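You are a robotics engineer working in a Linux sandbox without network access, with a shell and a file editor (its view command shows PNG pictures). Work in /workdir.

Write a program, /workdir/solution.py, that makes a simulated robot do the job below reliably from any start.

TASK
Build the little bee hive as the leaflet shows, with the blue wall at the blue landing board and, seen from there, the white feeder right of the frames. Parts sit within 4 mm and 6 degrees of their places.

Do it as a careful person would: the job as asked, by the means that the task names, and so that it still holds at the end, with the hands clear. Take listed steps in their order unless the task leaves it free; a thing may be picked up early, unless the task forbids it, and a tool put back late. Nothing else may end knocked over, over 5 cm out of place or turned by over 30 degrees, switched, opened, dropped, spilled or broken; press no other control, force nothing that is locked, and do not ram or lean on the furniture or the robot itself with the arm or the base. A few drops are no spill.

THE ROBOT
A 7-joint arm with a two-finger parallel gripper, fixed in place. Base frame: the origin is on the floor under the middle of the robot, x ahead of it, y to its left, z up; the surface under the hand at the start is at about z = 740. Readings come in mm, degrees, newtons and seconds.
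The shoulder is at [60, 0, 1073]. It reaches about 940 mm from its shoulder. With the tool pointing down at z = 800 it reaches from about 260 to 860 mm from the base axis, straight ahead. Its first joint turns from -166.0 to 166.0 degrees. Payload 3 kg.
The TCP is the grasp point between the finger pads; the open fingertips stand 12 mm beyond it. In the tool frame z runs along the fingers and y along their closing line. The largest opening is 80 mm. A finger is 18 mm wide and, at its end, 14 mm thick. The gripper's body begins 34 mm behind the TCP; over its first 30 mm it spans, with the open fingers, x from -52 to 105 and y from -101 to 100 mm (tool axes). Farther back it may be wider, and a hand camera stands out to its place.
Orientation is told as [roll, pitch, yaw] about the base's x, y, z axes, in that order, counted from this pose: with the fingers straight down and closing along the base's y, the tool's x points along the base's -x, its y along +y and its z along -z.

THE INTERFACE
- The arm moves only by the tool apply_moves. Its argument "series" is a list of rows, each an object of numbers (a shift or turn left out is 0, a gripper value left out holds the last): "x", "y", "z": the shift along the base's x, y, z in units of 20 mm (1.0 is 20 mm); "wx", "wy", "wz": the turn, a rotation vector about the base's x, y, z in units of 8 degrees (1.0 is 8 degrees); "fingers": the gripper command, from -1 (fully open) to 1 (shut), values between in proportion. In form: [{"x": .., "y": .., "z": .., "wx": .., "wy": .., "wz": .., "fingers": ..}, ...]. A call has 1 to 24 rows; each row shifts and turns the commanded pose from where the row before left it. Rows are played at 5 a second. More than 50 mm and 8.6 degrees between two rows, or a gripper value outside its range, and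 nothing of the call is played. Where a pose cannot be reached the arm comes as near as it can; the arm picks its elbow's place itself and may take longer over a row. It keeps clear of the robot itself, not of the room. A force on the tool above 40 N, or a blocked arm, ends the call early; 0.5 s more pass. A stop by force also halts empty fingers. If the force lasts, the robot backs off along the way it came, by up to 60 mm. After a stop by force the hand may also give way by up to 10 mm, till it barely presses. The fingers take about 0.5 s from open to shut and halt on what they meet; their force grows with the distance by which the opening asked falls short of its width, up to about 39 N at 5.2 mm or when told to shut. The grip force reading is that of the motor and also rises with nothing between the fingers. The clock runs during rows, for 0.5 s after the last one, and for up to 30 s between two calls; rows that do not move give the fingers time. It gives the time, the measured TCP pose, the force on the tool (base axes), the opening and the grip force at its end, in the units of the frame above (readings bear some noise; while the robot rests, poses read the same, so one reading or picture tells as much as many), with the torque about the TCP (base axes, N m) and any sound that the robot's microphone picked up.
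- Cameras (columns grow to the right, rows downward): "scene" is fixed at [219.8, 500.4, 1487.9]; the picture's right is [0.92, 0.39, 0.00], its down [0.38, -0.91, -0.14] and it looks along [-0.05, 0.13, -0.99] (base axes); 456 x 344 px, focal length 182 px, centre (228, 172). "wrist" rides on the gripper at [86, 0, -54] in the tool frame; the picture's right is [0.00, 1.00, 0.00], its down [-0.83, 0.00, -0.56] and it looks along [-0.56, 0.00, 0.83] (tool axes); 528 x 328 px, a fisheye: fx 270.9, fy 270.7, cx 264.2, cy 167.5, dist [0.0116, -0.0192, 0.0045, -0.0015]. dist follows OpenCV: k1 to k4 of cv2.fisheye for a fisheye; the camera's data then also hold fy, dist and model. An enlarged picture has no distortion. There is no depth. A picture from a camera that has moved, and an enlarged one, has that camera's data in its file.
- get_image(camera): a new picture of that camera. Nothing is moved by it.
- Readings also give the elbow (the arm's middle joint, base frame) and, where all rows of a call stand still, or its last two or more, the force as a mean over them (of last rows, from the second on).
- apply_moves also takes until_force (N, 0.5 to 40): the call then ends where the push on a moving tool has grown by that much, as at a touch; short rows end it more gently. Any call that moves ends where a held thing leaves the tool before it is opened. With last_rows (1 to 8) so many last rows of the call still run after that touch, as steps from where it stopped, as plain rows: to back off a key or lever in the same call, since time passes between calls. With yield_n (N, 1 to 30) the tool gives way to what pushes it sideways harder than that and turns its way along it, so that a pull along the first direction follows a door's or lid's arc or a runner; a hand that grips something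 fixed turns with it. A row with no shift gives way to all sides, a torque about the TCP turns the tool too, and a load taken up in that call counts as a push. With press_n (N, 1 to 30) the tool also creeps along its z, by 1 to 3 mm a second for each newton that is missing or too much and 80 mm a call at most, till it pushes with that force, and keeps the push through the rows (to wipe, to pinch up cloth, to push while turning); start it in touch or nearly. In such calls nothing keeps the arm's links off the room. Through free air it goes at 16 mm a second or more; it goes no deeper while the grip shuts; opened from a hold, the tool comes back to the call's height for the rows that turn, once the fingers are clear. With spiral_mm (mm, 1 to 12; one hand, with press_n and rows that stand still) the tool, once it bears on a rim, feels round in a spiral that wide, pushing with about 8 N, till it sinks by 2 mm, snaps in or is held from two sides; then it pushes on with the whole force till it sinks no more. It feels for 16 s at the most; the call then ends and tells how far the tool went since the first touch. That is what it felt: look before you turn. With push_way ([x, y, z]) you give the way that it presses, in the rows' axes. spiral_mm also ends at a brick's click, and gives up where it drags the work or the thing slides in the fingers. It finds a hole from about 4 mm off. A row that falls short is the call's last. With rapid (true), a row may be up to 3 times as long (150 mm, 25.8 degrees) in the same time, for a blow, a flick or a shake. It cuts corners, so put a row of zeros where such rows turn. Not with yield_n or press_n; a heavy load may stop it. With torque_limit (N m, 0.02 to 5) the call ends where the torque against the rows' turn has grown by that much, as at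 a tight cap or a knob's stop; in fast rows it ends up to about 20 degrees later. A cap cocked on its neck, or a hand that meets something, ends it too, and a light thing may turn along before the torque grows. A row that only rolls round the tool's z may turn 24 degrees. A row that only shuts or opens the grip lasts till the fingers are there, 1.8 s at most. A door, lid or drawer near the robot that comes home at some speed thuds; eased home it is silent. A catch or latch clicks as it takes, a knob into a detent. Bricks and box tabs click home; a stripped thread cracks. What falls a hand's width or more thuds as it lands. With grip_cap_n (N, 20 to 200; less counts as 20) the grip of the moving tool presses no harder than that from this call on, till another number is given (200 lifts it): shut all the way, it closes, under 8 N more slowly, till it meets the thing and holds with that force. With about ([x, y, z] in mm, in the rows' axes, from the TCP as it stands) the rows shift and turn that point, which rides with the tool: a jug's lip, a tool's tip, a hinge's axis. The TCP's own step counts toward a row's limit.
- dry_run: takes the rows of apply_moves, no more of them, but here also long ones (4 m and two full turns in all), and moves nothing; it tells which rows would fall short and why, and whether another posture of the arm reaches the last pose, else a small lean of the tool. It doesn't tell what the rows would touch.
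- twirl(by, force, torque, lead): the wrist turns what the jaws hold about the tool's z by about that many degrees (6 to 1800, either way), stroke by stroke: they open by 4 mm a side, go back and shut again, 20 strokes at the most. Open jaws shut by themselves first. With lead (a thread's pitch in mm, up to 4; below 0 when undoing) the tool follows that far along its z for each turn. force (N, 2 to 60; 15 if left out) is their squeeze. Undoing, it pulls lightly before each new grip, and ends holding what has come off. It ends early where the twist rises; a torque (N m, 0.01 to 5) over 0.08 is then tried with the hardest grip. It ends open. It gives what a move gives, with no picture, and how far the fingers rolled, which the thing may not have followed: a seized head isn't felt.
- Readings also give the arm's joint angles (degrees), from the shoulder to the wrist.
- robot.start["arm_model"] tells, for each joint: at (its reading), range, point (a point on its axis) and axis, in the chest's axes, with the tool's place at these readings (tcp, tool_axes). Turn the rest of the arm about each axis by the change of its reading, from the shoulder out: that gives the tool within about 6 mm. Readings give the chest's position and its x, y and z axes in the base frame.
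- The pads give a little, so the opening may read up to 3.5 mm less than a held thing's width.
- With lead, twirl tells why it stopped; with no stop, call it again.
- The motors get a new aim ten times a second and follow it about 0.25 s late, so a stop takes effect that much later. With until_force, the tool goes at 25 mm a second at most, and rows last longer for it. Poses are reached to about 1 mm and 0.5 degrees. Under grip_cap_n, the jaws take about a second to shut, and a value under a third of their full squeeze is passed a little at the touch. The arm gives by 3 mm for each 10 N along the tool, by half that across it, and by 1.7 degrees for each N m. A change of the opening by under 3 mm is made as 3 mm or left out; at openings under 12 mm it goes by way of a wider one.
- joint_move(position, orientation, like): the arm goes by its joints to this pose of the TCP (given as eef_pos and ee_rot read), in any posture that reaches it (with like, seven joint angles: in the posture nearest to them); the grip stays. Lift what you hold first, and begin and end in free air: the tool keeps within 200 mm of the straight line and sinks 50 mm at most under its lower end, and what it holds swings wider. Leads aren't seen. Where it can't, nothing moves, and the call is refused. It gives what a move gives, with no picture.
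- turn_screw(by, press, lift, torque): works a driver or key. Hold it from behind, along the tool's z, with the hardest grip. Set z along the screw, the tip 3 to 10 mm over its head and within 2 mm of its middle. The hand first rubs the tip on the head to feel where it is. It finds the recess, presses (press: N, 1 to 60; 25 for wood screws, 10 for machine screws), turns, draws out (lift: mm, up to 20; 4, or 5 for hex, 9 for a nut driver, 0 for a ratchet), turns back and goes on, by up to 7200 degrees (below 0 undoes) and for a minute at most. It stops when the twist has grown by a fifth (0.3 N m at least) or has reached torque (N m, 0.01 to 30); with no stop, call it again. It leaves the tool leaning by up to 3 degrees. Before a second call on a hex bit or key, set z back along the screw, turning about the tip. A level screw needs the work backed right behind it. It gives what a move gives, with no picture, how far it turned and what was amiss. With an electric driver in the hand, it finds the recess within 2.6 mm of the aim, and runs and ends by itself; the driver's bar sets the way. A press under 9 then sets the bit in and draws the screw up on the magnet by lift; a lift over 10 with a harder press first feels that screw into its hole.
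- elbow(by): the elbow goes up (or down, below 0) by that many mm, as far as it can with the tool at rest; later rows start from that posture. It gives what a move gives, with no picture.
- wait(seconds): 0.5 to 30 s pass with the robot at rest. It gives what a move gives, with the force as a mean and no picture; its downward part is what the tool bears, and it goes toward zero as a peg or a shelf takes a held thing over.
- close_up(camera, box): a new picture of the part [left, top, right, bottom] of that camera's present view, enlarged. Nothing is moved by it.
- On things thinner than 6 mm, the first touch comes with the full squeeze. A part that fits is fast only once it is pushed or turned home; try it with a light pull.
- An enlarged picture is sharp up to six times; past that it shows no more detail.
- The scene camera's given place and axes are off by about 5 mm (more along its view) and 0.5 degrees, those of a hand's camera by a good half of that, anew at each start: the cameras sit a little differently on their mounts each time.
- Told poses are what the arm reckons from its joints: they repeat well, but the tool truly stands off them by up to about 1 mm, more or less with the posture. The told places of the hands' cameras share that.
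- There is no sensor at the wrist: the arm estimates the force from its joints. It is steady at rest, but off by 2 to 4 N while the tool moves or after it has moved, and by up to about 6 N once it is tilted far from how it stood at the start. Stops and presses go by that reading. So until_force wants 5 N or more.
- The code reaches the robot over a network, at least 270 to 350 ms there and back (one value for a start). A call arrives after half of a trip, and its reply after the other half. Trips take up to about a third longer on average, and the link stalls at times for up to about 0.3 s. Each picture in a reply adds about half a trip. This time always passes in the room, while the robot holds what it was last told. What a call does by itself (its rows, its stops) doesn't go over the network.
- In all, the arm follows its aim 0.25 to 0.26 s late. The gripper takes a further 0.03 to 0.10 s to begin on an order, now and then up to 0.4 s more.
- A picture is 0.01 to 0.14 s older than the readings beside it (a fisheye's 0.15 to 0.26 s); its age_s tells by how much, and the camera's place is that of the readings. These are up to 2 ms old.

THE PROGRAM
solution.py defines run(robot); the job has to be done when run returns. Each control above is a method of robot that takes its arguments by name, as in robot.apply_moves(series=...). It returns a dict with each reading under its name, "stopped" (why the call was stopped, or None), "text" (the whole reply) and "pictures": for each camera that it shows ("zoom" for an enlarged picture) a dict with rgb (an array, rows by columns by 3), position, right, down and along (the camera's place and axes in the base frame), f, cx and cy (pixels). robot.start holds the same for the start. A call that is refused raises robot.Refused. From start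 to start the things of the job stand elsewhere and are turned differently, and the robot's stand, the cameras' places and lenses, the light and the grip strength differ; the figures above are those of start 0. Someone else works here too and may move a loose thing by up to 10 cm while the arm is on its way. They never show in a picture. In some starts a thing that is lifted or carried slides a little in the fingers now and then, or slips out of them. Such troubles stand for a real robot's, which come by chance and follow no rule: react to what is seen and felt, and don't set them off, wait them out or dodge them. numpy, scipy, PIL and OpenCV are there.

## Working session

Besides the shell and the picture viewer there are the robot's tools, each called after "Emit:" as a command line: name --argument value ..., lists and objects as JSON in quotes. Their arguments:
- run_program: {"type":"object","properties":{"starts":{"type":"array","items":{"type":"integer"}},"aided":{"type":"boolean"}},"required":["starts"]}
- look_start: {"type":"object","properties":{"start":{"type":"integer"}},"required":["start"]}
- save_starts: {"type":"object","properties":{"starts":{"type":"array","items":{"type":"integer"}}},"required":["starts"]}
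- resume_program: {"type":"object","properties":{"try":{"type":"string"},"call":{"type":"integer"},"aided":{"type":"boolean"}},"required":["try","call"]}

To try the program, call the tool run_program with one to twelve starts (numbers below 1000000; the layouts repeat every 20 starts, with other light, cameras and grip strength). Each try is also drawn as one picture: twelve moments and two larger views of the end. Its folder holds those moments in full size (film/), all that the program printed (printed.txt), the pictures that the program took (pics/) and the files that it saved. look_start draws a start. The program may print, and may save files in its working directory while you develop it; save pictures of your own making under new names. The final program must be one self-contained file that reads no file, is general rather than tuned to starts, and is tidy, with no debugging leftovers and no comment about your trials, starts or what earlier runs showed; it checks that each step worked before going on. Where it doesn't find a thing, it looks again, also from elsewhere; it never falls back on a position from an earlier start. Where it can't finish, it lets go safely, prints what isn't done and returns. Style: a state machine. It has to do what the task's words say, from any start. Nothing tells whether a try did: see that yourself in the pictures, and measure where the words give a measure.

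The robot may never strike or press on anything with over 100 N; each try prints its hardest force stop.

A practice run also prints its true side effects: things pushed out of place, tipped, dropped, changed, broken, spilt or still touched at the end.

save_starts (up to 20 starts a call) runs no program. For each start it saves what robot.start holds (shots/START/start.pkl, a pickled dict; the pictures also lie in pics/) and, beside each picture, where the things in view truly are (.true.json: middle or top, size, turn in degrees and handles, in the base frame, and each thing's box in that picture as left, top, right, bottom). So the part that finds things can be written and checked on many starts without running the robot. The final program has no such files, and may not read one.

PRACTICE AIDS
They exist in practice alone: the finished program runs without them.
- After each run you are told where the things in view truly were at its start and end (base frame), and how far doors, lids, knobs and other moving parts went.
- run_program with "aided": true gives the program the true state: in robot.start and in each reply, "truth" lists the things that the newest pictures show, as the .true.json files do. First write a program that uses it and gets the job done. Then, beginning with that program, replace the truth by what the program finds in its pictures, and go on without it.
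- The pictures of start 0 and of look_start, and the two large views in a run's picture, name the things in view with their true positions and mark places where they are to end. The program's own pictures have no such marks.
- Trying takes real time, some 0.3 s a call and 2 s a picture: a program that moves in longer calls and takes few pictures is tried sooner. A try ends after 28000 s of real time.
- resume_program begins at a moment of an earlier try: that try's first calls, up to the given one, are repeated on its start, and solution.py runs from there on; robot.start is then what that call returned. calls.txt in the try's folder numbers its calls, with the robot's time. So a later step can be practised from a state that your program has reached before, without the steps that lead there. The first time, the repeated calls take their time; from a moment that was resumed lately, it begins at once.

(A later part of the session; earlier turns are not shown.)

```bash
cd /workdir && cat src/h_bench.py src/g_plan.py; cat t80.py t81.py x_plug.py xs.sh
```

```text
# ---------------------------------------------------------------- what is known of the table

def on_table(shape, T):
    """Pose T made exact if the shape rests on the table there, or else None."""
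    normals = ConvexHull(shape.corners).equations[:, :3] @ T[:3, :3].T
    axis = np.cross(normals[normals[:, 2].argmin()], -UP)
    if np.linalg.norm(axis) > 0.07 or abs(heights([(shape, T)])[0] - TABLE) > 3.5:
        return None
    U = nudged(shape, T, np.r_[0, 0, 0, np.degrees(axis[::-1])])
    return shifted(U, (TABLE - heights([(shape, U)])[0]) * UP)


class Part:
    """A part that is not built in yet. A fallen one is taken before others of its kind."""

    def __init__(self, kind, T, fallen=False):
        self.kind, self.T, self.fallen = kind, T, fallen
        self.banned = []


class Bench:
    """The floor board with what is built on it, the loose parts and their racks."""

    def __init__(self):
        self.floor = None
        self.built = [(FLOOR, np.eye(4))]
        self.hive = FLOOR
        self.loose, self.racks, self.homes = [], [], []
        self.ground = None

    def of(self, kind):
        return [part for part in self.loose if part.kind is kind]

    def others(self, but=None):
        return [(part.kind.shape, part.T) for part in self.loose if part is not but]

    def things(self, but=None):
        if self.floor is None:
            return []
        return [(shape, self.floor @ T) for shape, T in self.built] + self.others(but)

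    def skyline(self, but=None):
        return max([TABLE + RIM] + [heights([thing])[1] for thing in self.things(but)])

    def hidden(self, eye, points):
        """The share of the points that the hive hides from the eye."""
        if self.floor is None:
            return 0.0
        return self.hive.hides(apply(inv(self.floor), eye), apply(inv(self.floor), points)).mean()

    def planner(self, kinematics, but=None):
        return Planner(kinematics, self.things(but), self.racks, self.skyline(but))

    def add(self, shape, T):
        self.built.append((shape, T))
        self.hive = merged(self.built)

    def take_stock(self):
        """Notes the racks, and the ground that is known to be table as things stand on it."""
        self.homes = [(part.kind, part.T) for part in self.loose]
        self.racks = racks(self.homes)
        corners = np.vstack([apply(T, shape.corners) for shape, T in self.things()])[:, :2]
        self.ground = Shape([np.vstack([np.insert(corners, 2, z, axis=1) for z in (0, 2 * TABLE)])], step=500)

    def sight_hive(self, views, span=0):
        """Fits the hive to pictures, searching within span if that is given. Returns the pose and its support."""
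        hiding, starts = self.others(), [self.floor]
        if span:
            ticks = np.arange(-span, span + 1, 5.0)
            poses = [slid(self.floor, [0, 0, yaw]) for yaw in range(-45, 46, 3)]
            starts += sweep(views, self.hive, poses, lattice(ticks, ticks, [0]), 5.0, hiding, keep=5)
        fits = [slid(T, adjust(lambda x: [(view, self.hive, slid(T, x)) for view in views],
                               [3, 3, 1], (8, 5, 3, 2), hiding)[0]) for T in starts]
        return max(((T, support(views, self.hive, T, hiding)) for T in fits), key=lambda fit: fit[1])

    def shows_hive(self, views):
        return sum(len(view.edges(self.hive, self.floor, self.others())[0]) for view in views) > 60

    def sight_part(self, views, kind, T, but=None):
        """Fits a part near pose T to pictures. Returns the pose and the belief in it."""
        def best(starts):
            fits = [refine(views, kind, start, things, (9, 6, 4, 3, 2)) for start in starts]
            return max(((U, belief(views, kind, U, things)) for U in fits), key=lambda fit: fit[1], default=(T, 0))

        things = self.things(but)
        near, twisted = best([T]), best(T @ pose(yaw=turn) for turn in kind.twists[1:])
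        if twisted[1] > near[1] + 0.035 * (but is not None):
            near = twisted
        if near[1] > 0.72:
            return near
        ticks = np.arange(-15, 16, 1.5)
        poses = [slid(near[0], [0, 0, turn * 90 / kind.shape.radius]) for turn in range(-4, 5)]
        far = best(sweep(views, kind.shape, poses, lattice(ticks, ticks, [0]), 1.5, things, keep=4))
        return far if far[1] > near[1] + 0.1 else near

    def confirms(self, views, part, T):
        """How well the pictures confirm a known part at pose T. In a shadow its edges alone may do so."""
        things = self.things(part)
        return max(belief(views, part.kind, T, things), support(views, part.kind.shape, T, things) - 0.22)

    def seek(self, views, part, centre, span):
        """The likeliest pose of a lost part, as (belief, pose): as it was, standing elsewhere, or lying anyhow."""
        kind, things = part.kind, self.things(part)
        guesses = [part.T @ pose(yaw=turn) for turn in kind.twists]
        guesses += [T for _, T in locate(views, kind, centre, span, things, 2)]
        fits = [refine(views, kind, T, things, (6, 4, 3, 2), 3, 3) for T in guesses]
        rated = [(belief(views, kind, T, things), T) for T in fits]
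        if max(rating for rating, _ in rated) < 0.62:
            rated.append(hunt(views, kind, centre, span, things))
        rating, T = max(rated, key=lambda r: r[0])
        if kind is END_KIND and T[2, 2] < 0:
            T = T @ pose(z=WALL_HEIGHT, roll=180)
        if not kind.period:
            T = T @ pose(yaw=np.degrees(np.arctan2(-T[2, 0], T[2, 1])))
        flat = on_table(kind.shape, T)
        return rating, T if flat is None else refine(views, kind, flat, things, (3, 2))

    def review(self, views, but):
        """Fits the other loose parts anew, as far as the pictures show them."""
        for part in self.loose:
            if part is not but and any(len(view.edges(part.kind.shape, part.T)[0]) > 30 for view in views):
                T, rating = self.sight_part(views, part.kind, part.T, part)
                if rating > 0.55:
                    part.T = T

    def berths(self, part, lies):
        """Where a part may be set down, as (pose, pose at rest): in a home of its kind, or in the open."""
        def laid(place, yaw, roll, face):
            T = pose(yaw=yaw, roll=roll) @ pose(yaw=face)
            return shifted(T, place - [*apply(T, kind.shape.centre)[:2], heights([(kind.shape, T)])[0]])

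        kind = part.kind
        berths = [(home @ pose(yaw=turn),) * 2 for other, home in self.homes if other is kind
                  for turn in range(0, 360, 180 if kind.period == 180 else 90)]
        places = lattice(range(-700, 701, 30), range(-700, 701, 30), [TABLE])
        places = places[self.ground.distance(places) < -kind.shape.radius / 3]
        obstacles = self.things(part) + self.racks
        room = np.min([shape.distance(apply(inv(T), places + 5 * UP)) for shape, T in obstacles], axis=0)
        worth = (np.minimum(room - kind.shape.radius, 70) - np.abs(np.linalg.norm(places[:, :2], axis=1) - 520) / 8
                 - np.linalg.norm(places - part.T[:3, 3], axis=1) / 20 + np.minimum(-self.ground.distance(places), 40))
        spread = list(apply(self.floor, lattice((0, -35), (-50, -20, MIDDLE), [BOARD]))) * (kind is POST_KIND)
        for k in np.argsort(-worth):
            if room[k] > kind.shape.radius and all(np.linalg.norm(places[k] - place) > 70 for place in spread):
                spread.append(places[k])
        return berths + [(laid(place, yaw, lie, face), laid(place, yaw, lie // 90 * 90, face)) for lie, place, yaw, face
                         in itertools.product(lies, spread[:6], range(0, 360, 45), kind.twists)]


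# ---------------------------------------------------------------- the leaflet's steps, and ways to do them

# A grip is the hand's pose in the part's frame. A step's seats are poses on the floor board, and the part goes
# in along `way` by `depth`. Handles are grips that only serve to move a part about. Its lies are the angles
# of roll at which it may be set on the table; from some of them it tips over to the one before.
Grip = namedtuple("Grip", "cost hand width")
Step = namedtuple("Step", "kind grips seats depth way handles lies", defaults=[-UP, [], ()])
Route = namedtuple("Route", "cost path joints")
Pick = namedtuple("Pick", "cost grip opening route")
Place = namedtuple("Place", "cost goal drop route")
Plan = namedtuple("Plan", "purpose pick place")
BUILD, SET_DOWN, SLIDE, DRAG, NUDGE = "build", "set down", "slide", "drag", "nudge"
HANGING = (FRAME_KIND, FEEDER_KIND)
STEEPEST = 66.0    # the most that the hand is leaned


def grips(shape, width, places, yaws, pitches, backs=(0,)):
    """Grips at (cost, x, y, z) places, or so far back from them, with the hand's body clear of the part."""
    every = [Grip(cost + abs(pitch) / 25 + back / 10, pose(x, y, z, yaw, pitch) @ pose(z=back), width)
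             for (cost, x, y, z), yaw, pitch, back in itertools.product(places, yaws, pitches, backs)]
    return sorted((g for g in every if clearance([(HAND, g.hand)], [(shape, np.eye(4))], 5) > 3), key=lambda g: g.cost)


def both_ways(x, y, z, yaw):
    return [pose(x, y, z, yaw), pose(x, y, z, yaw + 180)]


def leaflet_steps():
    leans, steep = (0, 15, -15, 28, -28), (45, -45, 57, -57, 35, -35)
    halves, across, quarters = (0, 180), (90, -90), (0, 90, 180, 270)

    post_grips = (grips(POST, 26, [(0, 0, 0, 92)], quarters, leans)
                  + grips(POST, 26, [(1, 0, 0, 88), (2, 0, 0, 60)], quarters, steep, [6]))
    post_handles = grips(POST, 26, [(abs(z - 52) / 18, 0, 0, z) for z in (8, 28, 52, 76, 97)], quarters,
                         [side * pitch for pitch in (70, 90, 105, 120, 135, 145) for side in (-1, 1)], [3])

    def post(x, y, yaw):
        return Step(POST_KIND, post_grips, [pose(x, y, BOARD, yaw)], 18, handles=post_handles, lies=[90])

    def wall(kind, z, seats, teeth=(-18, 18, -54, 54)):
        places = [(abs(x) / 25 + up / 8, x, 0, z + up) for x in (0, -30, 30) for up in (0, 5)]
        by_tooth = grips(kind.shape, 15.4, [(abs(x) / 25, x, 0, 92) for x in teeth], across, (45, -45), [17])
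        return Step(kind, grips(kind.shape, 9, places, halves, (0, 15, -15, 30, 40, 50)), seats, WALL_HEIGHT,
                    handles=by_tooth)

    def hanging(kind, width, x, lies=()):
        """Leaning back brings the camera too near a lug to measure well, so those grips cost more."""
        places = np.array([(0, 0, 0, -6), (1, 0, 0, 3), (1.5, 0, 0, 5), (4, -35, 0, 0), (4, 35, 0, 0)])
        every = (grips(kind.shape, width, places, halves, (0, 15, 28))
                 + grips(kind.shape, width, places + [3, 0, 0, 0], halves, (-15, -28)))
        return Step(kind, sorted(every, key=lambda grip: grip.cost), both_ways(x, MIDDLE, RIM - 0.6, 90), 92, lies=lies)

    block_grips = [grip for z, yaw, pitches in ((18, -90, (30, 38, 46)), (21, -90, [27]), (18, 90, [-39]))
                   for grip in grips(BLOCK, 56, [((z - 18) / 5, 0, -16.5, z)], [yaw], pitches)]
    block_handles = (grips(BLOCK, 56, [(0, 0, -4, 17)], across, leans)
                     + grips(BLOCK, 12, [(1, 0, -6, 26)], halves, leans)
                     + grips(BLOCK, 56, [(2, 0, -5, 12)], across, range(-180, 180, 15), (7, 14))
                     + [Grip(12, pose(0, 4.5, 12, roll=-90) @ pose(yaw=yaw, pitch=pitch), 24)
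                        for yaw in halves for pitch in leans + (42, -42)])
    plug_handles = (grips(PLUG, 32, [(0, 0, 0, 27)], range(0, 360, 15), (40, 52, -40))
                    + grips(PLUG, 32, [(0, 0, 0, 23)], across, steep + across, [3])
                    + grips(PLUG, 23, [(0, 0, 0, 2)], across, (135, -135, 150, -150), [1]))
    ridge = [(abs(x) / 20, x, 0, 85.5) for x in (0, -15, 15)]
    askew = [Grip(0, pose(x, -3 * side, 89.5, roll=20 * side) @ pose(yaw=yaw, pitch=pitch), 25) for pitch, x, side, yaw
             in itertools.product((0, 12, -12, 24, -24), (-50, 50, -85, 85, -115, 115), (-1, 1), halves)]
    return [
        post(-SIDE, BACK, 90), post(SIDE, BACK, 0), post(SIDE, FRONT, 270), post(-SIDE, FRONT, 180),
        wall(BACK_KIND, 86, both_ways(0, BACK, BOARD, 0)),
        *(wall(END_KIND, 94, both_ways(x, MIDDLE, BOARD, 90), teeth=()) for x in (-SIDE, SIDE)),
        wall(BLUE_KIND, 86, both_ways(0, FRONT, BOARD, 0)),
        Step(BLOCK_KIND, sorted(block_grips, key=lambda grip: grip.cost), [pose(0, FRONT - 4.5, BOARD)], 11,
             np.array([0.0, 1.0, 0.0]), block_handles, (0, 25, 90, 125, 180)),
        *(hanging(FRAME_KIND, 20, x) for x in NOTCHES[:4]),
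        hanging(FEEDER_KIND, 26, NOTCHES[4], [0]),
        Step(CROWN_KIND, grips(CROWN, 42, [(0, 0, 0, 21.5)], range(0, 360, 30), (0, -10, -20)),
             both_ways(0, MIDDLE, RIM, 0), 0, lies=[0]),
        Step(PLUG_KIND, grips(PLUG, 32, [(0, 0, 0, 30)], range(0, 360, 15), leans),
             [pose(0, MIDDLE, RIM + CROWN_TOP - PLUG_STEM, yaw) for yaw in quarters], PLUG_STEM,
             handles=plug_handles, lies=(0, 20, 90, 115)),
        Step(ROOF_KIND, grips(ROOF, 22, ridge, halves, leans), both_ways(0, MIDDLE, ROOF_SEAT, 0), 25,
             handles=askew, lies=[0]),
    ]


def racks(found):
    """The racks, as (shape, pose), from the (kind, pose) of the parts that stand in them."""
    def racked(*kinds):
        return [T for kind, T in found if kind in kinds and abs(T[2, 3] - kind.rests[0][2, 3]) < 3 and tilt_of(T) < 5]

    out = []
    for poses, half_x, half_y in ((racked(POST_KIND), 21, 21), (racked(END_KIND, BACK_KIND, BLUE_KIND), 47, 26)):
        if poses:
            corners = np.vstack([apply(T, slab(half_x, half_y, 0, 1)) for T in poses])[:, :2]
            corners = np.vstack([np.insert(corners, 2, z, axis=1) for z in (TABLE, TABLE + BOARD)])
            out.append((Shape([corners], step=8.0), np.eye(4)))
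    hanging = racked(*HANGING)
    if hanging:
        across = [apply(inv(hanging[0]), T[:3, 3])[1] for T in hanging]
        spares = range(1 + (len(hanging) < 5))
        boards = [end + side * (26.5 + 47 * spare) for end, side in ((min(across), -1), (max(across), 1))
                  for spare in spares]
        solids = [box(-68, 68, y - 5.5, y + 5.5, -101, -LUG) for y in boards]
        solids += [box(57 * side, 68 * side, min(boards), max(boards), -25, -LUG) for side in (-1, 1)]
        out.append((Shape(solids, step=5.0), hanging[0]))
    return out


class Planner:
    """Chooses grips and straight ways among the things on the table."""

    def __init__(self, kinematics, parts, fixtures, skyline):
        self.kinematics, self.parts, self.skyline = kinematics, parts, skyline
        self.things = [TABLE_TOP, *parts, *fixtures]

    def room(self, hand, gap, load=()):
        return clearance(outfit(hand, gap, load), self.things, 12.0)

    def fits(self, hand, gap, margin):
        """Whether the fingers have this margin at a pose, and the hand's body a wider one."""
        return (clearance(fingers(hand, gap), self.things, 5.0) >= margin
                and clearance([(HAND, hand)], self.things, 10.0) >= 6)

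    def opening(self, hand, width, spares=(18, 10, 6), margin=1.5):
        """The widest opening around a part of this width for which there is room, or None."""
        return next((width + spare for spare in spares if self.fits(hand, width + spare, margin)), None)

    def route(self, start, gap, load=()):
        """A way from the poses in start straight up, and on to where the hand and its load can travel."""
        hand = start[-1]
        rise = self.skyline - heights(outfit(hand, gap, load))[0]
        outward = (hand[:3, 3] - self.kinematics.shoulder) * [1, 1, 0]
        radius = np.linalg.norm(outward)
        top = shifted(hand, (np.clip(radius, 370, 660) / radius - 1) * outward + max(rise + 60, 90) * UP)
        for lift in (max(rise + 15, 60), 90, 45):
            clear = shifted(hand, lift * UP)
            cost, joints = self.kinematics.follow([*start, between(hand, clear, 0.33), between(hand, clear, 0.67),
                                                   clear, between(clear, top, 0.5), top])
            if cost < 7 and all(self.room(between(clear, top, k), gap, load) >= 10 for k in np.linspace(0, 1, 6)):
                return Route(cost + max(tilt_of(hand) - 46, 0) / 8, [*start, clear, top], joints[-1])
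        return None

    def pick(self, step, grip, T):
        """The way to take a part at pose T with this grip, or None."""
        hand = T @ grip.hand
        opening = tilt_of(hand) < STEEPEST and self.opening(hand, grip.width)
        route = opening and self.route([hand], opening, [(step.kind.shape, inv(grip.hand))])
        return Pick(grip.cost + route.cost + (grip.width + 18 - opening) / 8, grip, opening, route) if route else None

    def place(self, step, width, held, goals):
        """The easiest way to bring a held part to one of the goals, or None. It may be let go a little above it."""
        places = []
        for goal in goals:
            hand = goal @ inv(held)
            drops = range(22 if step.kind in HANGING and goal[2, 3] > TABLE + 95 else 1)
            drop = next((h for h in drops if tilt_of(hand) < STEEPEST and self.fits(shifted(hand, h * UP), width, 0.8)),
                        None)
            if drop is not None:
                start, tight = [shifted(hand, drop * UP)], 0
                if step.way[2] == 0:
                    start.append(shifted(hand, -25 * goal[:3, :3] @ step.way + 8 * UP))
                    tight = max(8 - clearance([(HAND, start[-1])], self.things, 8.0), 0)
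                route = tight < 7 and self.route(start, width, [(step.kind.shape, held)])
                if route:
                    places.append(Place(route.cost + drop / 4 + tight / 2, goal, drop, route))
        return min(places, key=lambda place: place.cost, default=None)

    def plan(self, step, T, seats, banned=()):
        """The easiest way to take the part at pose T and bring it to one of the seats, or None."""
        best, least = None, np.inf
        for grip in step.grips:
            if least <= grip.cost + 0.15:
                break
            pick = not any(grip is g for g in banned) and self.pick(step, grip, T)
            place = pick and self.place(step, grip.width, inv(grip.hand), seats)
            if place and pick.cost + place.cost < least:
                best, least = Plan(BUILD, pick, place), pick.cost + place.cost
        return best

    def set_down(self, step, T, seats, berths, banned=()):
        """A plan to move the part at pose T to a berth where it is more upright or easier to take, or None."""
        def lie(U):
            return round((tilt_of(U) if U[2, 1] > -0.3 else 360 - tilt_of(U)) / 90 + 0.3)

        def rank(U):
            leans = [round(tilt_of(g.hand)) for g in every[:150]
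                     if tilt_of(U @ g.hand) < 50 and self.fits(U @ g.hand, g.width + 10, 1.5)]
            return lie(U), min(leans, default=180), -len(leans)

        every = step.handles + step.grips
        picks = [self.pick(step, grip, T) for grip in every if not any(grip is g for g in banned)]
        picks, best, least = sorted(filter(None, picks), key=lambda pick: pick.cost), None, rank(T)
        for goal, rest in berths if picks else ():
            if lie(rest) > least[0] or clearance([(step.kind.shape, shifted(goal, 4 * UP))], self.parts, 3.0) < 3:
                continue
            for pick in [pick for pick in picks if tilt_of(goal @ pick.grip.hand) < STEEPEST][:8]:
                place = self.place(step._replace(way=-UP), pick.grip.width, inv(pick.grip.hand), [goal])
                if place:
                    if self.plan(step, rest, seats):
                        return Plan(SET_DOWN, pick, place)
                    if rank(rest) < least:
                        best, least = Plan(SET_DOWN, pick, place), rank(rest)
                    break
        return best

    def shove(self, purpose, grip, opening, hands, goal):
        """The plan that moves the hand, with a part under it, through these poses, or None."""
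        if all(self.fits(hand, opening, 1.5) for hand in hands):
            there, away = self.route(hands[::-1], opening), self.route(hands, opening)
            if there and away:
                return Plan(purpose, Pick(there.cost, grip, opening, there._replace(path=there.path[-3:])),
                            Place(away.cost, goal, 0, away))
        return None

    def slide(self, step, T, seats, ground, banned=()):
        """A plan to slide the part at pose T over the ground to where it is easy to take, or None."""
        shape = step.kind.shape
        easy = step._replace(grips=[grip for grip in step.grips if tilt_of(T @ grip.hand) < 50][:8])
        handles = [(grip, self.opening(T @ grip.hand, grip.width)) for grip in step.handles
                   if not any(grip is g for g in banned) and len(self.kinematics.solutions(T @ grip.hand))]
        handles = [(grip, opening) for grip, opening in handles if opening and tilt_of(T @ grip.hand) < 55][:60]
        shifts = np.vstack([[0, 0, 0], *(ring(radius, 0, 12) for radius in (45, 90, 135, 180))])
        moves = [(x, y, turn) for x, y, _ in shifts for turn in (range(-150, 151, 30) if step.kind.period else [0])
                 if not (x or y) or ground.distance(T[None, :3, 3] + [x, y, 0])[0] < -shape.radius / 3]
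        for move in sorted(moves, key=lambda m: np.hypot(*m[:2]) + abs(m[2]) * shape.radius / 50) if handles else ():
            way = [slid(T, k * np.array(move)) for k in np.linspace(0, 1, 8)]
            if (any(clearance([(shape, U)], self.things[1:], 10.0) < min(k + 1, 8) for k, U in enumerate(way[1:]))
                    or not any(self.fits(way[-1] @ g.hand, g.width + 22, 2.0) for g in easy.grips)):
                continue
            then = self.plan(easy, way[-1], seats)
            for grip, opening in handles if then and then.pick.route.cost < 2.5 else ():
                plan = self.shove(SLIDE, grip, opening, [U @ grip.hand for U in way], way[-1])
                if plan:
                    return plan
        return None

    def drag(self, step, T, ground):
        """A plan to drag a hemmed-in part at pose T aside, under a fingertip's edge, or None."""
        shape = step.kind.shape
        plumb = apply(T, shape.centre) + np.outer(np.arange(100, -100, -0.5), UP)
        top = plumb[np.argmax(shape.distance(apply(inv(T), plumb)) < 0)]
        level = np.argsort(np.abs(T[2, :3]))[0]
        heading = np.degrees(np.arctan2(T[1, level], T[0, level]))
        tight = max(clearance([(shape, T)], self.things[1:], 2.0) - 1, -1.5)
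        barred = [g for g in step.grips + step.handles if tilt_of(T @ g.hand) < 50 and not self.pick(step, g, T)]
        for radius, direction in itertools.product((15, 30, 50, 80), range(0, 360, 45)):
            shifts = np.outer(np.linspace(0, radius, 6), pose(yaw=heading + direction)[:3, 0])
            goal = shifted(T, shifts[-1])
            if (ground.distance(goal[None, :3, 3])[0] > max(ground.distance(T[None, :3, 3])[0], 0)
                    or any(clearance([(shape, shifted(T, by))], self.things[1:], 2.0) < tight for by in shifts[1:])
                    or not any(self.fits(goal @ g.hand, g.width + 14, 1.5) and self.pick(step, g, goal)
                               for g in barred)):
                continue
            for pitch, turn in itertools.product((0, 25, -25), range(0, 360, 45)):
                hand = pose(*top, heading + turn, pitch, 8) @ pose(-9 * np.sign(pitch), 14, 12)
                plan = self.shove(DRAG, Grip(0, inv(T) @ hand, 0), 0, [shifted(hand, shift) for shift in shifts], goal)
                if plan:
                    return plan
        return None

    def nudge(self, shape, T, seat):
        """A plan to push a part that hangs off centre at pose T along its notches, by a lug's end, or None."""
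        along, *across = apply(inv(seat), T[:3, 3])
        plans = []
        for beside, (yaw, half) in itertools.product((0, -6, 6), ((0, 9), (180, 9), (90, 14), (270, 14))):
            home = shape.corners[:, 0].max() + half
            hands = [seat @ pose(np.sign(along) * (home + back), beside, 3, yaw) for back in (16, 8, 0)]
            plans.append(np.hypot(*across) < 3.5 and self.shove(NUDGE, Grip(0, inv(T) @ hands[0], 0), 0, hands, seat))
        return min(filter(None, plans), key=lambda plan: plan.pick.cost, default=None)
from sv import *
S=load('042'); idx=[i for i,s in enumerate(S) if s['name']=='search']; print(idx[:12])
def crop(v,T,shape,k=4,n=45):
    c=v.project(apply(T,shape.centre)).astype(int); im=cv2.resize(np.ascontiguousarray(v.rgb[:,:,::-1]),None,fx=k,fy=k,interpolation=cv2.INTER_CUBIC)
    a=np.pad(im,((n*k,n*k),(n*k,n*k),(0,0))); b=np.pad(draw(v,[(shape,T)],[],k),((n*k,n*k),(n*k,n*k),(0,0)))
    return [x[c[1]*k:(c[1]+2*n)*k,c[0]*k:(c[0]+2*n)*k] for x in (a,b)]
if __name__=='__main__':
    T=pose(551.4,358.3,770,0,0,180); V=[mkview(S[i]) for i in idx[4:8]]; T=refine(V,PLUG_KIND,T)
    print(T[:3,3],belief(V,PLUG_KIND,T),[v.confirm(PLUG,T) for v in V])
    for v in V: print([v.coloured(c,v.project(apply(T,p)))*1 for c,p in PLUG_KIND.body+PLUG_KIND.spots])
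    A=[crop(v,T,PLUG) for v in V]; U=pose(529.4,316.9,740); V0=[mkview(S[i]) for i in idx[:4]]; A0=[crop(v,U,PLUG) for v in V0]
    mont([a[0] for a in A]+[a[1] for a in A]+[a[0] for a in A0],'pics/m.png',4,0.85)
from t80 import *
V=[mkview(S[i]) for i in idx[4:8]]; V0=[mkview(S[i]) for i in idx[:4]]
def mk(r1,r0,zc): return Shape([np.vstack([ring(16,16),ring(16,29),ring(15,30)]),np.vstack([ring(r0,0),ring(r1,zc),ring(r1,16)])],step=1.0)
def fitl(sh,views,T):
    x,s,_=adjust(lambda x:[(v,sh,nudged(sh,T,x)) for v in views],[5,5,5,10,10,10],(8,6,4,3,2,2)); U=nudged(sh,T,x); return support(views,sh,U),U
sh=mk(12,10.5,5); best=max((fitl(sh,V0,shifted(pose(529.4,316.9,752,a)@pose(roll=t),[0,0,0])) for a in range(0,360,30) for t in (50,75)),key=lambda f:f[0]); L=best[1]; print(best[0],apply(L,sh.centre),tilt_of(L))
for r1 in (11.5,12,12.5):
  for r0 in (9.5,10.3,11):
    for zc in (3,5,8):
        sh=mk(r1,r0,zc); a,U=fitl(sh,V0,L); b,W=fitl(sh,V,pose(551.5,358.2,770,0,0,180))
        print(r1,r0,zc,f'{a:.2f} {b:.2f} t{tilt_of(U):.0f} low{heights([(sh,U)])[0]-740:.1f} {heights([(sh,W)])[0]-740:.1f}',end=' | ')
    print()
sh=mk(12,10.3,5); L=fitl(sh,V0,L)[1]; W=fitl(sh,V,pose(551.5,358.2,770,0,0,180))[1]; pickle.dump((L,W),open('plug.pkl','wb'))
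mont([crop(v,L,sh,6,30)[1] for v in V0]+[crop(v,W,sh,6,30)[1] for v in V],'pics/m.png',4,0.85)
for vs,T in ((V0,L),(V,W)):
  for v in vs:
    hsv=cv2.cvtColor(v.rgb.astype(np.float32)/255,cv2.COLOR_RGB2HSV); u=v.project(apply(T,[0,0,4])).astype(int); print(hsv[u[1],u[0]],end='')


def experiment(B):
    rng = np.random.default_rng(SEED); arm = B.arm; lift = B.lift; count = [0]
    B.todo = [s for s in B.todo if s.kind is PLUG_KIND]; step = B.todo[0]; home = B.bench.of(PLUG_KIND)[0].T
    every = step.grips
    B.todo[0] = step._replace(grips=[g for g in step.handles if g.hand[2, 3] == 27 and g.hand[2, 2] < 0.7])
    def toss():
        if B.plan.purpose != BUILD: return lift()
        count[0] += 1; print("would build", count[0], f"t{arm.reading['t']:.0f}"); B.troubles = 0
        if count[0] > 3: B.plan = Plan(SET_DOWN, B.plan.pick, Place(0, B.origin, 0, B.plan.pick.route)); arm.open_to(60); B.held = None; return B.withdraw
        lift(); part = B.part; P = B.bench.planner(B.kinematics, part); B.todo[0] = step; best = None
        for k in range(1500):
            hand = pose(*(home[:2, 3] + 25 * unit(home[:2, 3]) + rng.normal(0, 15, 2)), TABLE + rng.uniform(35, 60), rng.uniform(0, 360), rng.choice([-1, 1]) * rng.uniform(50, 68))
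            T = hand @ B.held
            if (best is None or tilt_of(T) > best[0]) and P.room(hand, 50, B.load) >= 6 and (r := P.route([hand], 50, B.load)) and r.cost < 8: best = tilt_of(T), T, r
        _, T, r = best
        B.travel(r.path[-1], r.joints); arm.follow(r.path[-2::-1], 25.0); arm.open_to(50); arm.robot.wait(seconds=2.0)
        B.held = None; part.T = T; arm.follow(r.path[1:], 25.0); print("tossed at tilt", _fmt(tilt_of(T)))
        return B.search
    B.lift = toss
    Builder.run(B)
#!/bin/bash
python rs.py $1 $2; echo "SEED = $4" >> solution.py; cat $3 >> solution.py; python -c "import solution"
```

```bash
cd /workdir && sed -n 1,340p src/i_build.py
```

```text
# ---------------------------------------------------------------- the state machine

HIGH = TABLE + 285.0                     # the hand stays above this over parts of the table that it does not know
HINT, THERE, SURE = 0.25, 0.38, 0.5      # beliefs: worth a closer look, still in its place, settled
STANCES = [(0, 20), (-65, 4), (65, 4), (0, 52), (0, -5), (0, 32), (-50, 20), (50, 20), (0, 8), (0, 44),
           (180, 20), (180, 4), (0, -18), (-50, 44), (50, 44), (180, 44), (0, 60)]     # turn and pitch of a look
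HOPS = 1.7 * np.array([(0, 0), (1, 0), (-1, 0), (0, 1), (0, -1), (0, 0), (1, 1), (-1, -1), (-1, 1), (1, -1),
                       (0, 0), (2, 0), (-2, 0), (0, 2), (0, -2)])     # shifts of the aim after misses, five to a grip
WALLS = (END_KIND, BACK_KIND, BLUE_KIND)
PATIENCE = 18                            # troubles in one step before the work is given up


def note(*what):
    pass


class Builder:
    """Each state is a method that returns the next state."""

    def __init__(self, robot):
        self.robot, self.arm, self.bench = robot, Arm(robot), Bench()
        self.kinematics = self.arm.kinematics
        self.todo = leaflet_steps()
        self.lookouts, self.close_ups = [], []
        self.part = self.plan = self.origin = self.aim = None
        self.held = self.looks = None    # the held part's pose in the hand: as it is taken to be, as last seen
        self.aside, self.share = None, 0.0    # the first picture of that look, and how well it fitted
        self.troubles, self.misses = 0, Counter()

    def run(self):
        state = self.find_floor
        while state:
            note("STATE", state.__name__)
            try:
                state = state()
            except (Trouble, self.robot.Refused) as trouble:
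                print(f"{self.step.kind.name if self.todo else 'at the end'}: {trouble}")
                self.troubles += 1
                if state == self.withdraw:
                    state = self.report
                else:
                    state = self.recover if self.troubles < PATIENCE + 3 else self.withdraw

    @property
    def step(self):
        return self.todo[0]

    @property
    def load(self):
        return [] if self.held is None else [(self.part.kind.shape, self.held)]

    @property
    def seats(self):
        return [self.bench.floor @ seat for seat in self.step.seats]

    @property
    def goal(self):
        """Where the held part is to go; a seat moves with the floor board."""
        planned = self.plan.place.goal
        if self.plan.purpose != BUILD:
            return planned
        return min(self.seats, key=lambda seat: np.linalg.norm(turn_between(seat, planned)))

    @property
    def sideways(self):
        return self.plan.purpose == BUILD and self.step.way[2] == 0

    # ---- getting about

    def lack(self, level):
        return level - heights(outfit(self.arm.hand, self.arm.gap, self.load))[0]

    def rise(self, level):
        """Lifts the hand and its load to the level: straight up, and where the arm cannot do so, by its joints."""
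        arm = self.arm
        if self.lack(level) > 6:
            arm.play(arm.rows(arm.hand, shifted(arm.hand, self.lack(level) * UP), 30.0, 7.0))
        for share in (0, 0.2, 0.4):
            if self.lack(level) > 40:
                outward = arm.hand[:3, 3] * [1, 1, 0]
                target = shifted(arm.hand, self.lack(level) * UP + share * (520 * unit(outward) - outward))
                postures = [q for q in self.kinematics.solutions(target) if np.abs(q - arm.joints).max() < 40]
                if postures:
                    note("unbend", share, arm.joints)
                    costs = [np.abs(q - arm.joints).max() / 10 + self.kinematics.cost(q) for q in postures]
                    arm.jump(target, postures[np.argmin(costs)])

    def travel(self, target, joints):
        """Goes over the things on the table to a pose that is above them all, and tells whether it got there."""
        shift, turn = self.arm.off(target)
        skyline = self.bench.skyline(self.part)
        if (self.lack(skyline) < 0 and shift < 150 and turn < 20 and np.abs(joints - self.arm.joints).max() < 40
                and self.arm.can_follow([target])):
            self.arm.follow([target])
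            return True
        self.rise(skyline + 55)
        self.check_hold()
        if self.lack(skyline) > 0:
            raise Trouble("the arm does not get clear of the table")
        return self.arm.cross(target, joints, self.load)

    def go_to(self, hand):
        """Travels to a pose if that is easy to reach, and tells whether it did."""
        cost, joints = self.kinematics.follow([hand])
        return cost < 3 and self.travel(hand, joints[0])

    def looks_at(self, point, radius=None):
        """Pictures of a place from high up, each from another side, enlarged to the radius if one is given."""
        azimuth, level = self.kinematics.azimuth(point), max(HIGH, self.bench.skyline() + 60)
        around, stands, taken = point + ring(12, 0, 8), [], []
        for turn, pitch in STANCES:
            hands = (self.arm.viewpoint(point, distance, azimuth + turn, pitch) for distance in range(250, 990, 15))
            stands.append(next(T for T in hands if heights(outfit(T, 80))[0] > level))
        for hand in sorted(stands, key=lambda T: self.bench.hidden((T @ self.arm.camera)[:3, 3], around) > 0.6):
            along = (hand @ self.arm.camera)[:3, 2]
            if all(along @ other < 0.945 for other in taken) and self.go_to(hand):
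                taken.append(along)
                yield self.arm.shoot(radius and point + ring(radius, 0, 8))

    def pictures(self, point, count, radius=None):
        return list(itertools.islice(self.looks_at(point, radius), count))

    def spot(self, azimuth, radius):
        return apply(pose(*self.kinematics.shoulder[:2], TABLE, azimuth), [radius, 0, 0])

    # ---- getting to know the table

    def find_floor(self):
        self.arm.open_to(80)
        scene = [View(self.robot.get_image(camera="scene")["pictures"]["scene"])] * (self.troubles < 2)
        round_trip = (self.pictures(self.spot(azimuth, 560), 1) for azimuth in (60, 20, -20, -60, 100, -100))
        for views in itertools.chain([scene], round_trip):
            for rating, T in locate(views, FLOOR_KIND, self.kinematics.shoulder, 900):
                note("floor", rating, T[:2, 3])
                if rating > THERE:
                    self.bench.floor = T
                    return self.calibrate
        raise Trouble("the floor board is not to be seen")

    def calibrate(self):
        """Looks at the floor board from several sides, which tells how the camera sits on the hand."""
        centre = apply(self.bench.floor, BOARD * UP)
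        azimuth = self.kinematics.azimuth(centre)
        radius = np.linalg.norm((centre - self.kinematics.shoulder)[:2]) + 75
        self.lookouts = [self.arm.shoot() for turn in (34, -28, 0)
                         if self.go_to(self.arm.viewpoint(self.spot(azimuth + turn, radius), 490, azimuth + turn, 18))]
        found = locate(self.lookouts[-1:], FLOOR_KIND, centre, 250)
        if not found or found[0][0] < HINT:
            raise Trouble("the floor board is not where it seemed to be")
        floor = found[0][1]
        near = [self.arm.shoot(apply(floor, 1.1 * FLOOR.corners))
                for turn, pitch, distance in ((-80, 5, 330), (0, 34, 300), (80, 5, 330), (0, 0, 300))
                if self.go_to(self.arm.viewpoint(apply(floor, BOARD * UP), distance, azimuth + turn, pitch))]
        mount, sag, floor = calibrate(self.lookouts + near, floor)
        beliefs = [belief([view], FLOOR_KIND, floor) for view in near]
        note("cal", found[0][0], mount[:3, 3], sag, beliefs, floor[:2, 3], yaw_of(floor))
        if len(near) < 2 or min(beliefs) < SURE:
            raise Trouble("the pictures of the floor board do not agree")
        self.arm.mount, self.arm.sag, self.bench.floor = mount, sag, floor
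        return self.survey

    def survey(self):
        for kind, count in KIT.items():
            if len(self.bench.of(kind)) < count:
                self.find(kind, count)
        self.bench.take_stock()
        self.lookouts, self.troubles = [], 0
        return self.choose

    def places(self):
        """Places on the table around the floor board."""
        azimuth = self.kinematics.azimuth(self.bench.floor[:3, 3])
        return [self.spot(azimuth + turn, radius) for turn, radius in
                ((25, 360), (-15, 400), (-25, 780), (25, 720), (0, 700), (55, 500), (-50, 560))]

    def sights(self):
        """Sets of pictures to search: those at hand, then new ones from more and more places."""
        yield self.lookouts
        yield from (views for _, views in self.close_ups[::-1])
        yield from (self.pictures(place, 1) for place in self.places())

    def find(self, kind, count):
        """Searches until count parts of the kind are known that stand as they should, and tells whether they are."""
        bench, doubted = self.bench, []
        for views in self.sights():
            missing = count - len(bench.of(kind))
            for rating, T in locate(views, kind, bench.floor[:3, 3], 680, bench.things(), missing + 1):
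                if rating > HINT and not any(alike(kind, T, U, 8) for U in doubted):
                    doubted.append(T)
                    note("hint", kind.name, rating, T[:2, 3])
                    self.examine(kind, T)
                    if len(bench.of(kind)) >= count:
                        return True
        return False

    def examine(self, kind, T):
        """Looks closer, from two sides, at what may be a part, and notes it if it is one."""
        bench, centre = self.bench, apply(T, kind.shape.centre)
        at_hand = [views for point, views in self.close_ups
                   if np.linalg.norm((point - centre)[:2]) + kind.shape.radius < 165]
        for views in at_hand[-1:] + [None]:
            if views is None:
                views = self.pictures(centre, 2, max(kind.shape.radius + 30, 130))
                self.close_ups.append((centre, views))
            if len(views) < 2:
                continue
            fits = [bench.sight_part(views, kind, T)]
            if fits[0][1] < 0.65:
                fits += [bench.sight_part(views, kind, guess)
                         for _, guess in locate(views, kind, centre, kind.shape.radius + 20, bench.things())]
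            U, rating = max(fits, key=lambda fit: fit[1])
            note("examined", kind.name, rating, U[:3, 3], yaw_of(U))
            if rating > SURE and not overlaps(kind.shape, U, bench.things()):
                return bench.loose.append(Part(kind, U))

    # ---- taking a part

    def choose(self):
        """Picks the part for the next step, and plans how to move it."""
        step, bench = self.step, self.bench
        self.part, self.close_ups = None, []
        if self.troubles >= PATIENCE:
            return self.withdraw
        if not bench.of(step.kind) and not self.find(step.kind, 1):
            raise Trouble("it is not to be seen")
        for fallen, method in itertools.product((True, False), (self.direct_plan, self.indirect_plan)):
            plans = [(method(part), part) for part in bench.of(step.kind) if part.fallen == fallen]
            if any(plan for plan, _ in plans):
                self.plan, self.part = min((p for p in plans if p[0]), key=lambda p: p[0].pick.cost + p[0].place.cost)
                note("plan", step.kind.name, self.plan.purpose, self.plan.pick.cost, self.plan.place.cost, self.plan.pick.grip.hand[:3, 3], tilt_of(self.plan.pick.grip.hand), self.plan.place.drop)
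                self.troubles += 0.5 * (self.plan.purpose != BUILD)
                return self.approach
        self.part = max(bench.of(step.kind), key=lambda part: part.fallen)
        self.troubles += 1
        raise Trouble("there is no way to move it")

    def direct_plan(self, part):
        return self.bench.planner(self.kinematics, part).plan(self.step, part.T, self.seats, part.banned)

    def indirect_plan(self, part):
        """A plan that first brings the part to where it can be taken better, or that pushes it into place."""
        step, bench, planner = self.step, self.bench, self.bench.planner(self.kinematics, part)
        flat, seat = on_table(part.kind.shape, part.T) is not None, self.seated(part.T, 12)
        return (seat is not None and part.kind in HANGING and planner.nudge(part.kind.shape, part.T, seat)
                or flat and planner.slide(step, part.T, self.seats, bench.ground, part.banned)
                or self.set_down_plan(part, planner)
                or seat is None and planner.drag(step, part.T, bench.ground))

    def set_down_plan(self, part, planner):
        """A plan to set the part down elsewhere. The round plug, on its head, may be taken as turned any way."""
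        berths = self.bench.berths(part, self.step.lies)
        for turn in [45] * 8 if part.kind is PLUG_KIND and tilt_of(part.T) > 150 else [0]:
            part.T = part.T @ pose(yaw=turn)
            plan = planner.set_down(self.step, part.T, self.seats, berths, part.banned)
            if plan:
                return plan
        return None

    def still_there(self):
        """Fits the part to a new picture. Returns how far it is from where it was taken to be, or None."""
        part = self.part
        view = self.arm.shoot(apply(part.T, part.kind.shape.centre) + ring(part.kind.shape.radius + 20, 0, 8))
        if len(view.edges(part.kind.shape, part.T, self.bench.things(part))[0]) < 30:
            return 0.0
        T = self.bench.sight_part([view], part.kind, part.T, part)[0]
        rating = self.bench.confirms([view], part, T)
        note("there", rating, apply(inv(part.T), T[:3, 3]), yaw_of(inv(part.T) @ T))
        if rating < THERE:
            return None
        way, part.T = separation(part.kind.shape, T, part.T), T
        return way

    def approach(self):
        """Goes above the part and then near it, checking each time that it is still where it was."""
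        arm, part, pick = self.arm, self.part, self.plan.pick
        hand, clear, top = pick.route.path
        if arm.gap < 70:
            arm.open_to(80)
        onward = self.plan.place.route.path[1:] if self.plan.purpose in (SLIDE, DRAG, NUDGE) else []
        if not (self.travel(top, pick.route.joints) and arm.can_follow([clear, hand, *onward])):
            part.banned.append(pick.grip)
            self.troubles += 0.5
            note("banned")
            return self.choose
        for near in (False, True):
            between_pads = unit(UP - hand[2, 1] * hand[:3, 1])
            arm.follow([shifted(part.T @ pick.grip.hand, 45 * between_pads) if near else clear])
            way = self.still_there()
            if way is None or way > 5:
                print(f"{part.kind.name}: it has moved")
                self.troubles += 0.5
                arm.follow([clear, top])
                return self.search if way is None else self.choose
        return {DRAG: self.drag, NUDGE: self.nudge}.get(self.plan.purpose, self.grasp)

    def take_hold(self):
        """Shuts the fingers on the part and tells whether they hold it. If not, they open again."""
        arm, pick = self.arm, self.plan.pick
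        hand = self.part.T @ pick.grip.hand
        arm.open_to(pick.opening)
        met = arm.glide(hand, 5.0, until_force=10)
        if not met:
            arm.settle(hand)
            arm.open_to(0)
        note("gap", met, arm.gap, arm.off(hand), arm.reading["ft_force"])
        if met or abs(arm.gap - pick.grip.width) > 4:
            print(f"{self.part.kind.name}: the fingers did not get hold of it")
            self.troubles += 1
            arm.open_to(pick.opening)
            return False
        self.held = self.looks = inv(pick.grip.hand)
        return True

    def grasp(self):
        if not self.take_hold():
            self.arm.follow(self.plan.pick.route.path[1:], 15.0)
            return self.search
        self.origin = self.part.T
        return self.slide if self.plan.purpose == SLIDE else self.lift

    def slide(self):
        path = self.plan.place.route.path
        self.arm.follow(path[1:-2], 12.0)
        T = self.arm.hand @ self.held
        self.part.T = slid(self.origin, [*(T - self.origin)[:2, 3], yaw_of(T @ inv(self.origin))])
        self.arm.open_to(self.plan.pick.opening)
        self.held = None
        self.arm.follow(path[-2:])
        self.part.banned = []
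        return self.choose

    def drag(self):
        """Presses the shut fingers on the part and draws it along."""
        arm, path = self.arm, self.plan.place.route.path
        shift = path[-3][:3, 3] - path[0][:3, 3]
        arm.open_to(0)
        arm.glide(shifted(self.part.T @ self.plan.pick.grip.hand, -8 * UP), 2.5, until_force=6)
        arm.glide(shifted(arm.hand, -2.5 * UP), 2.0)
```

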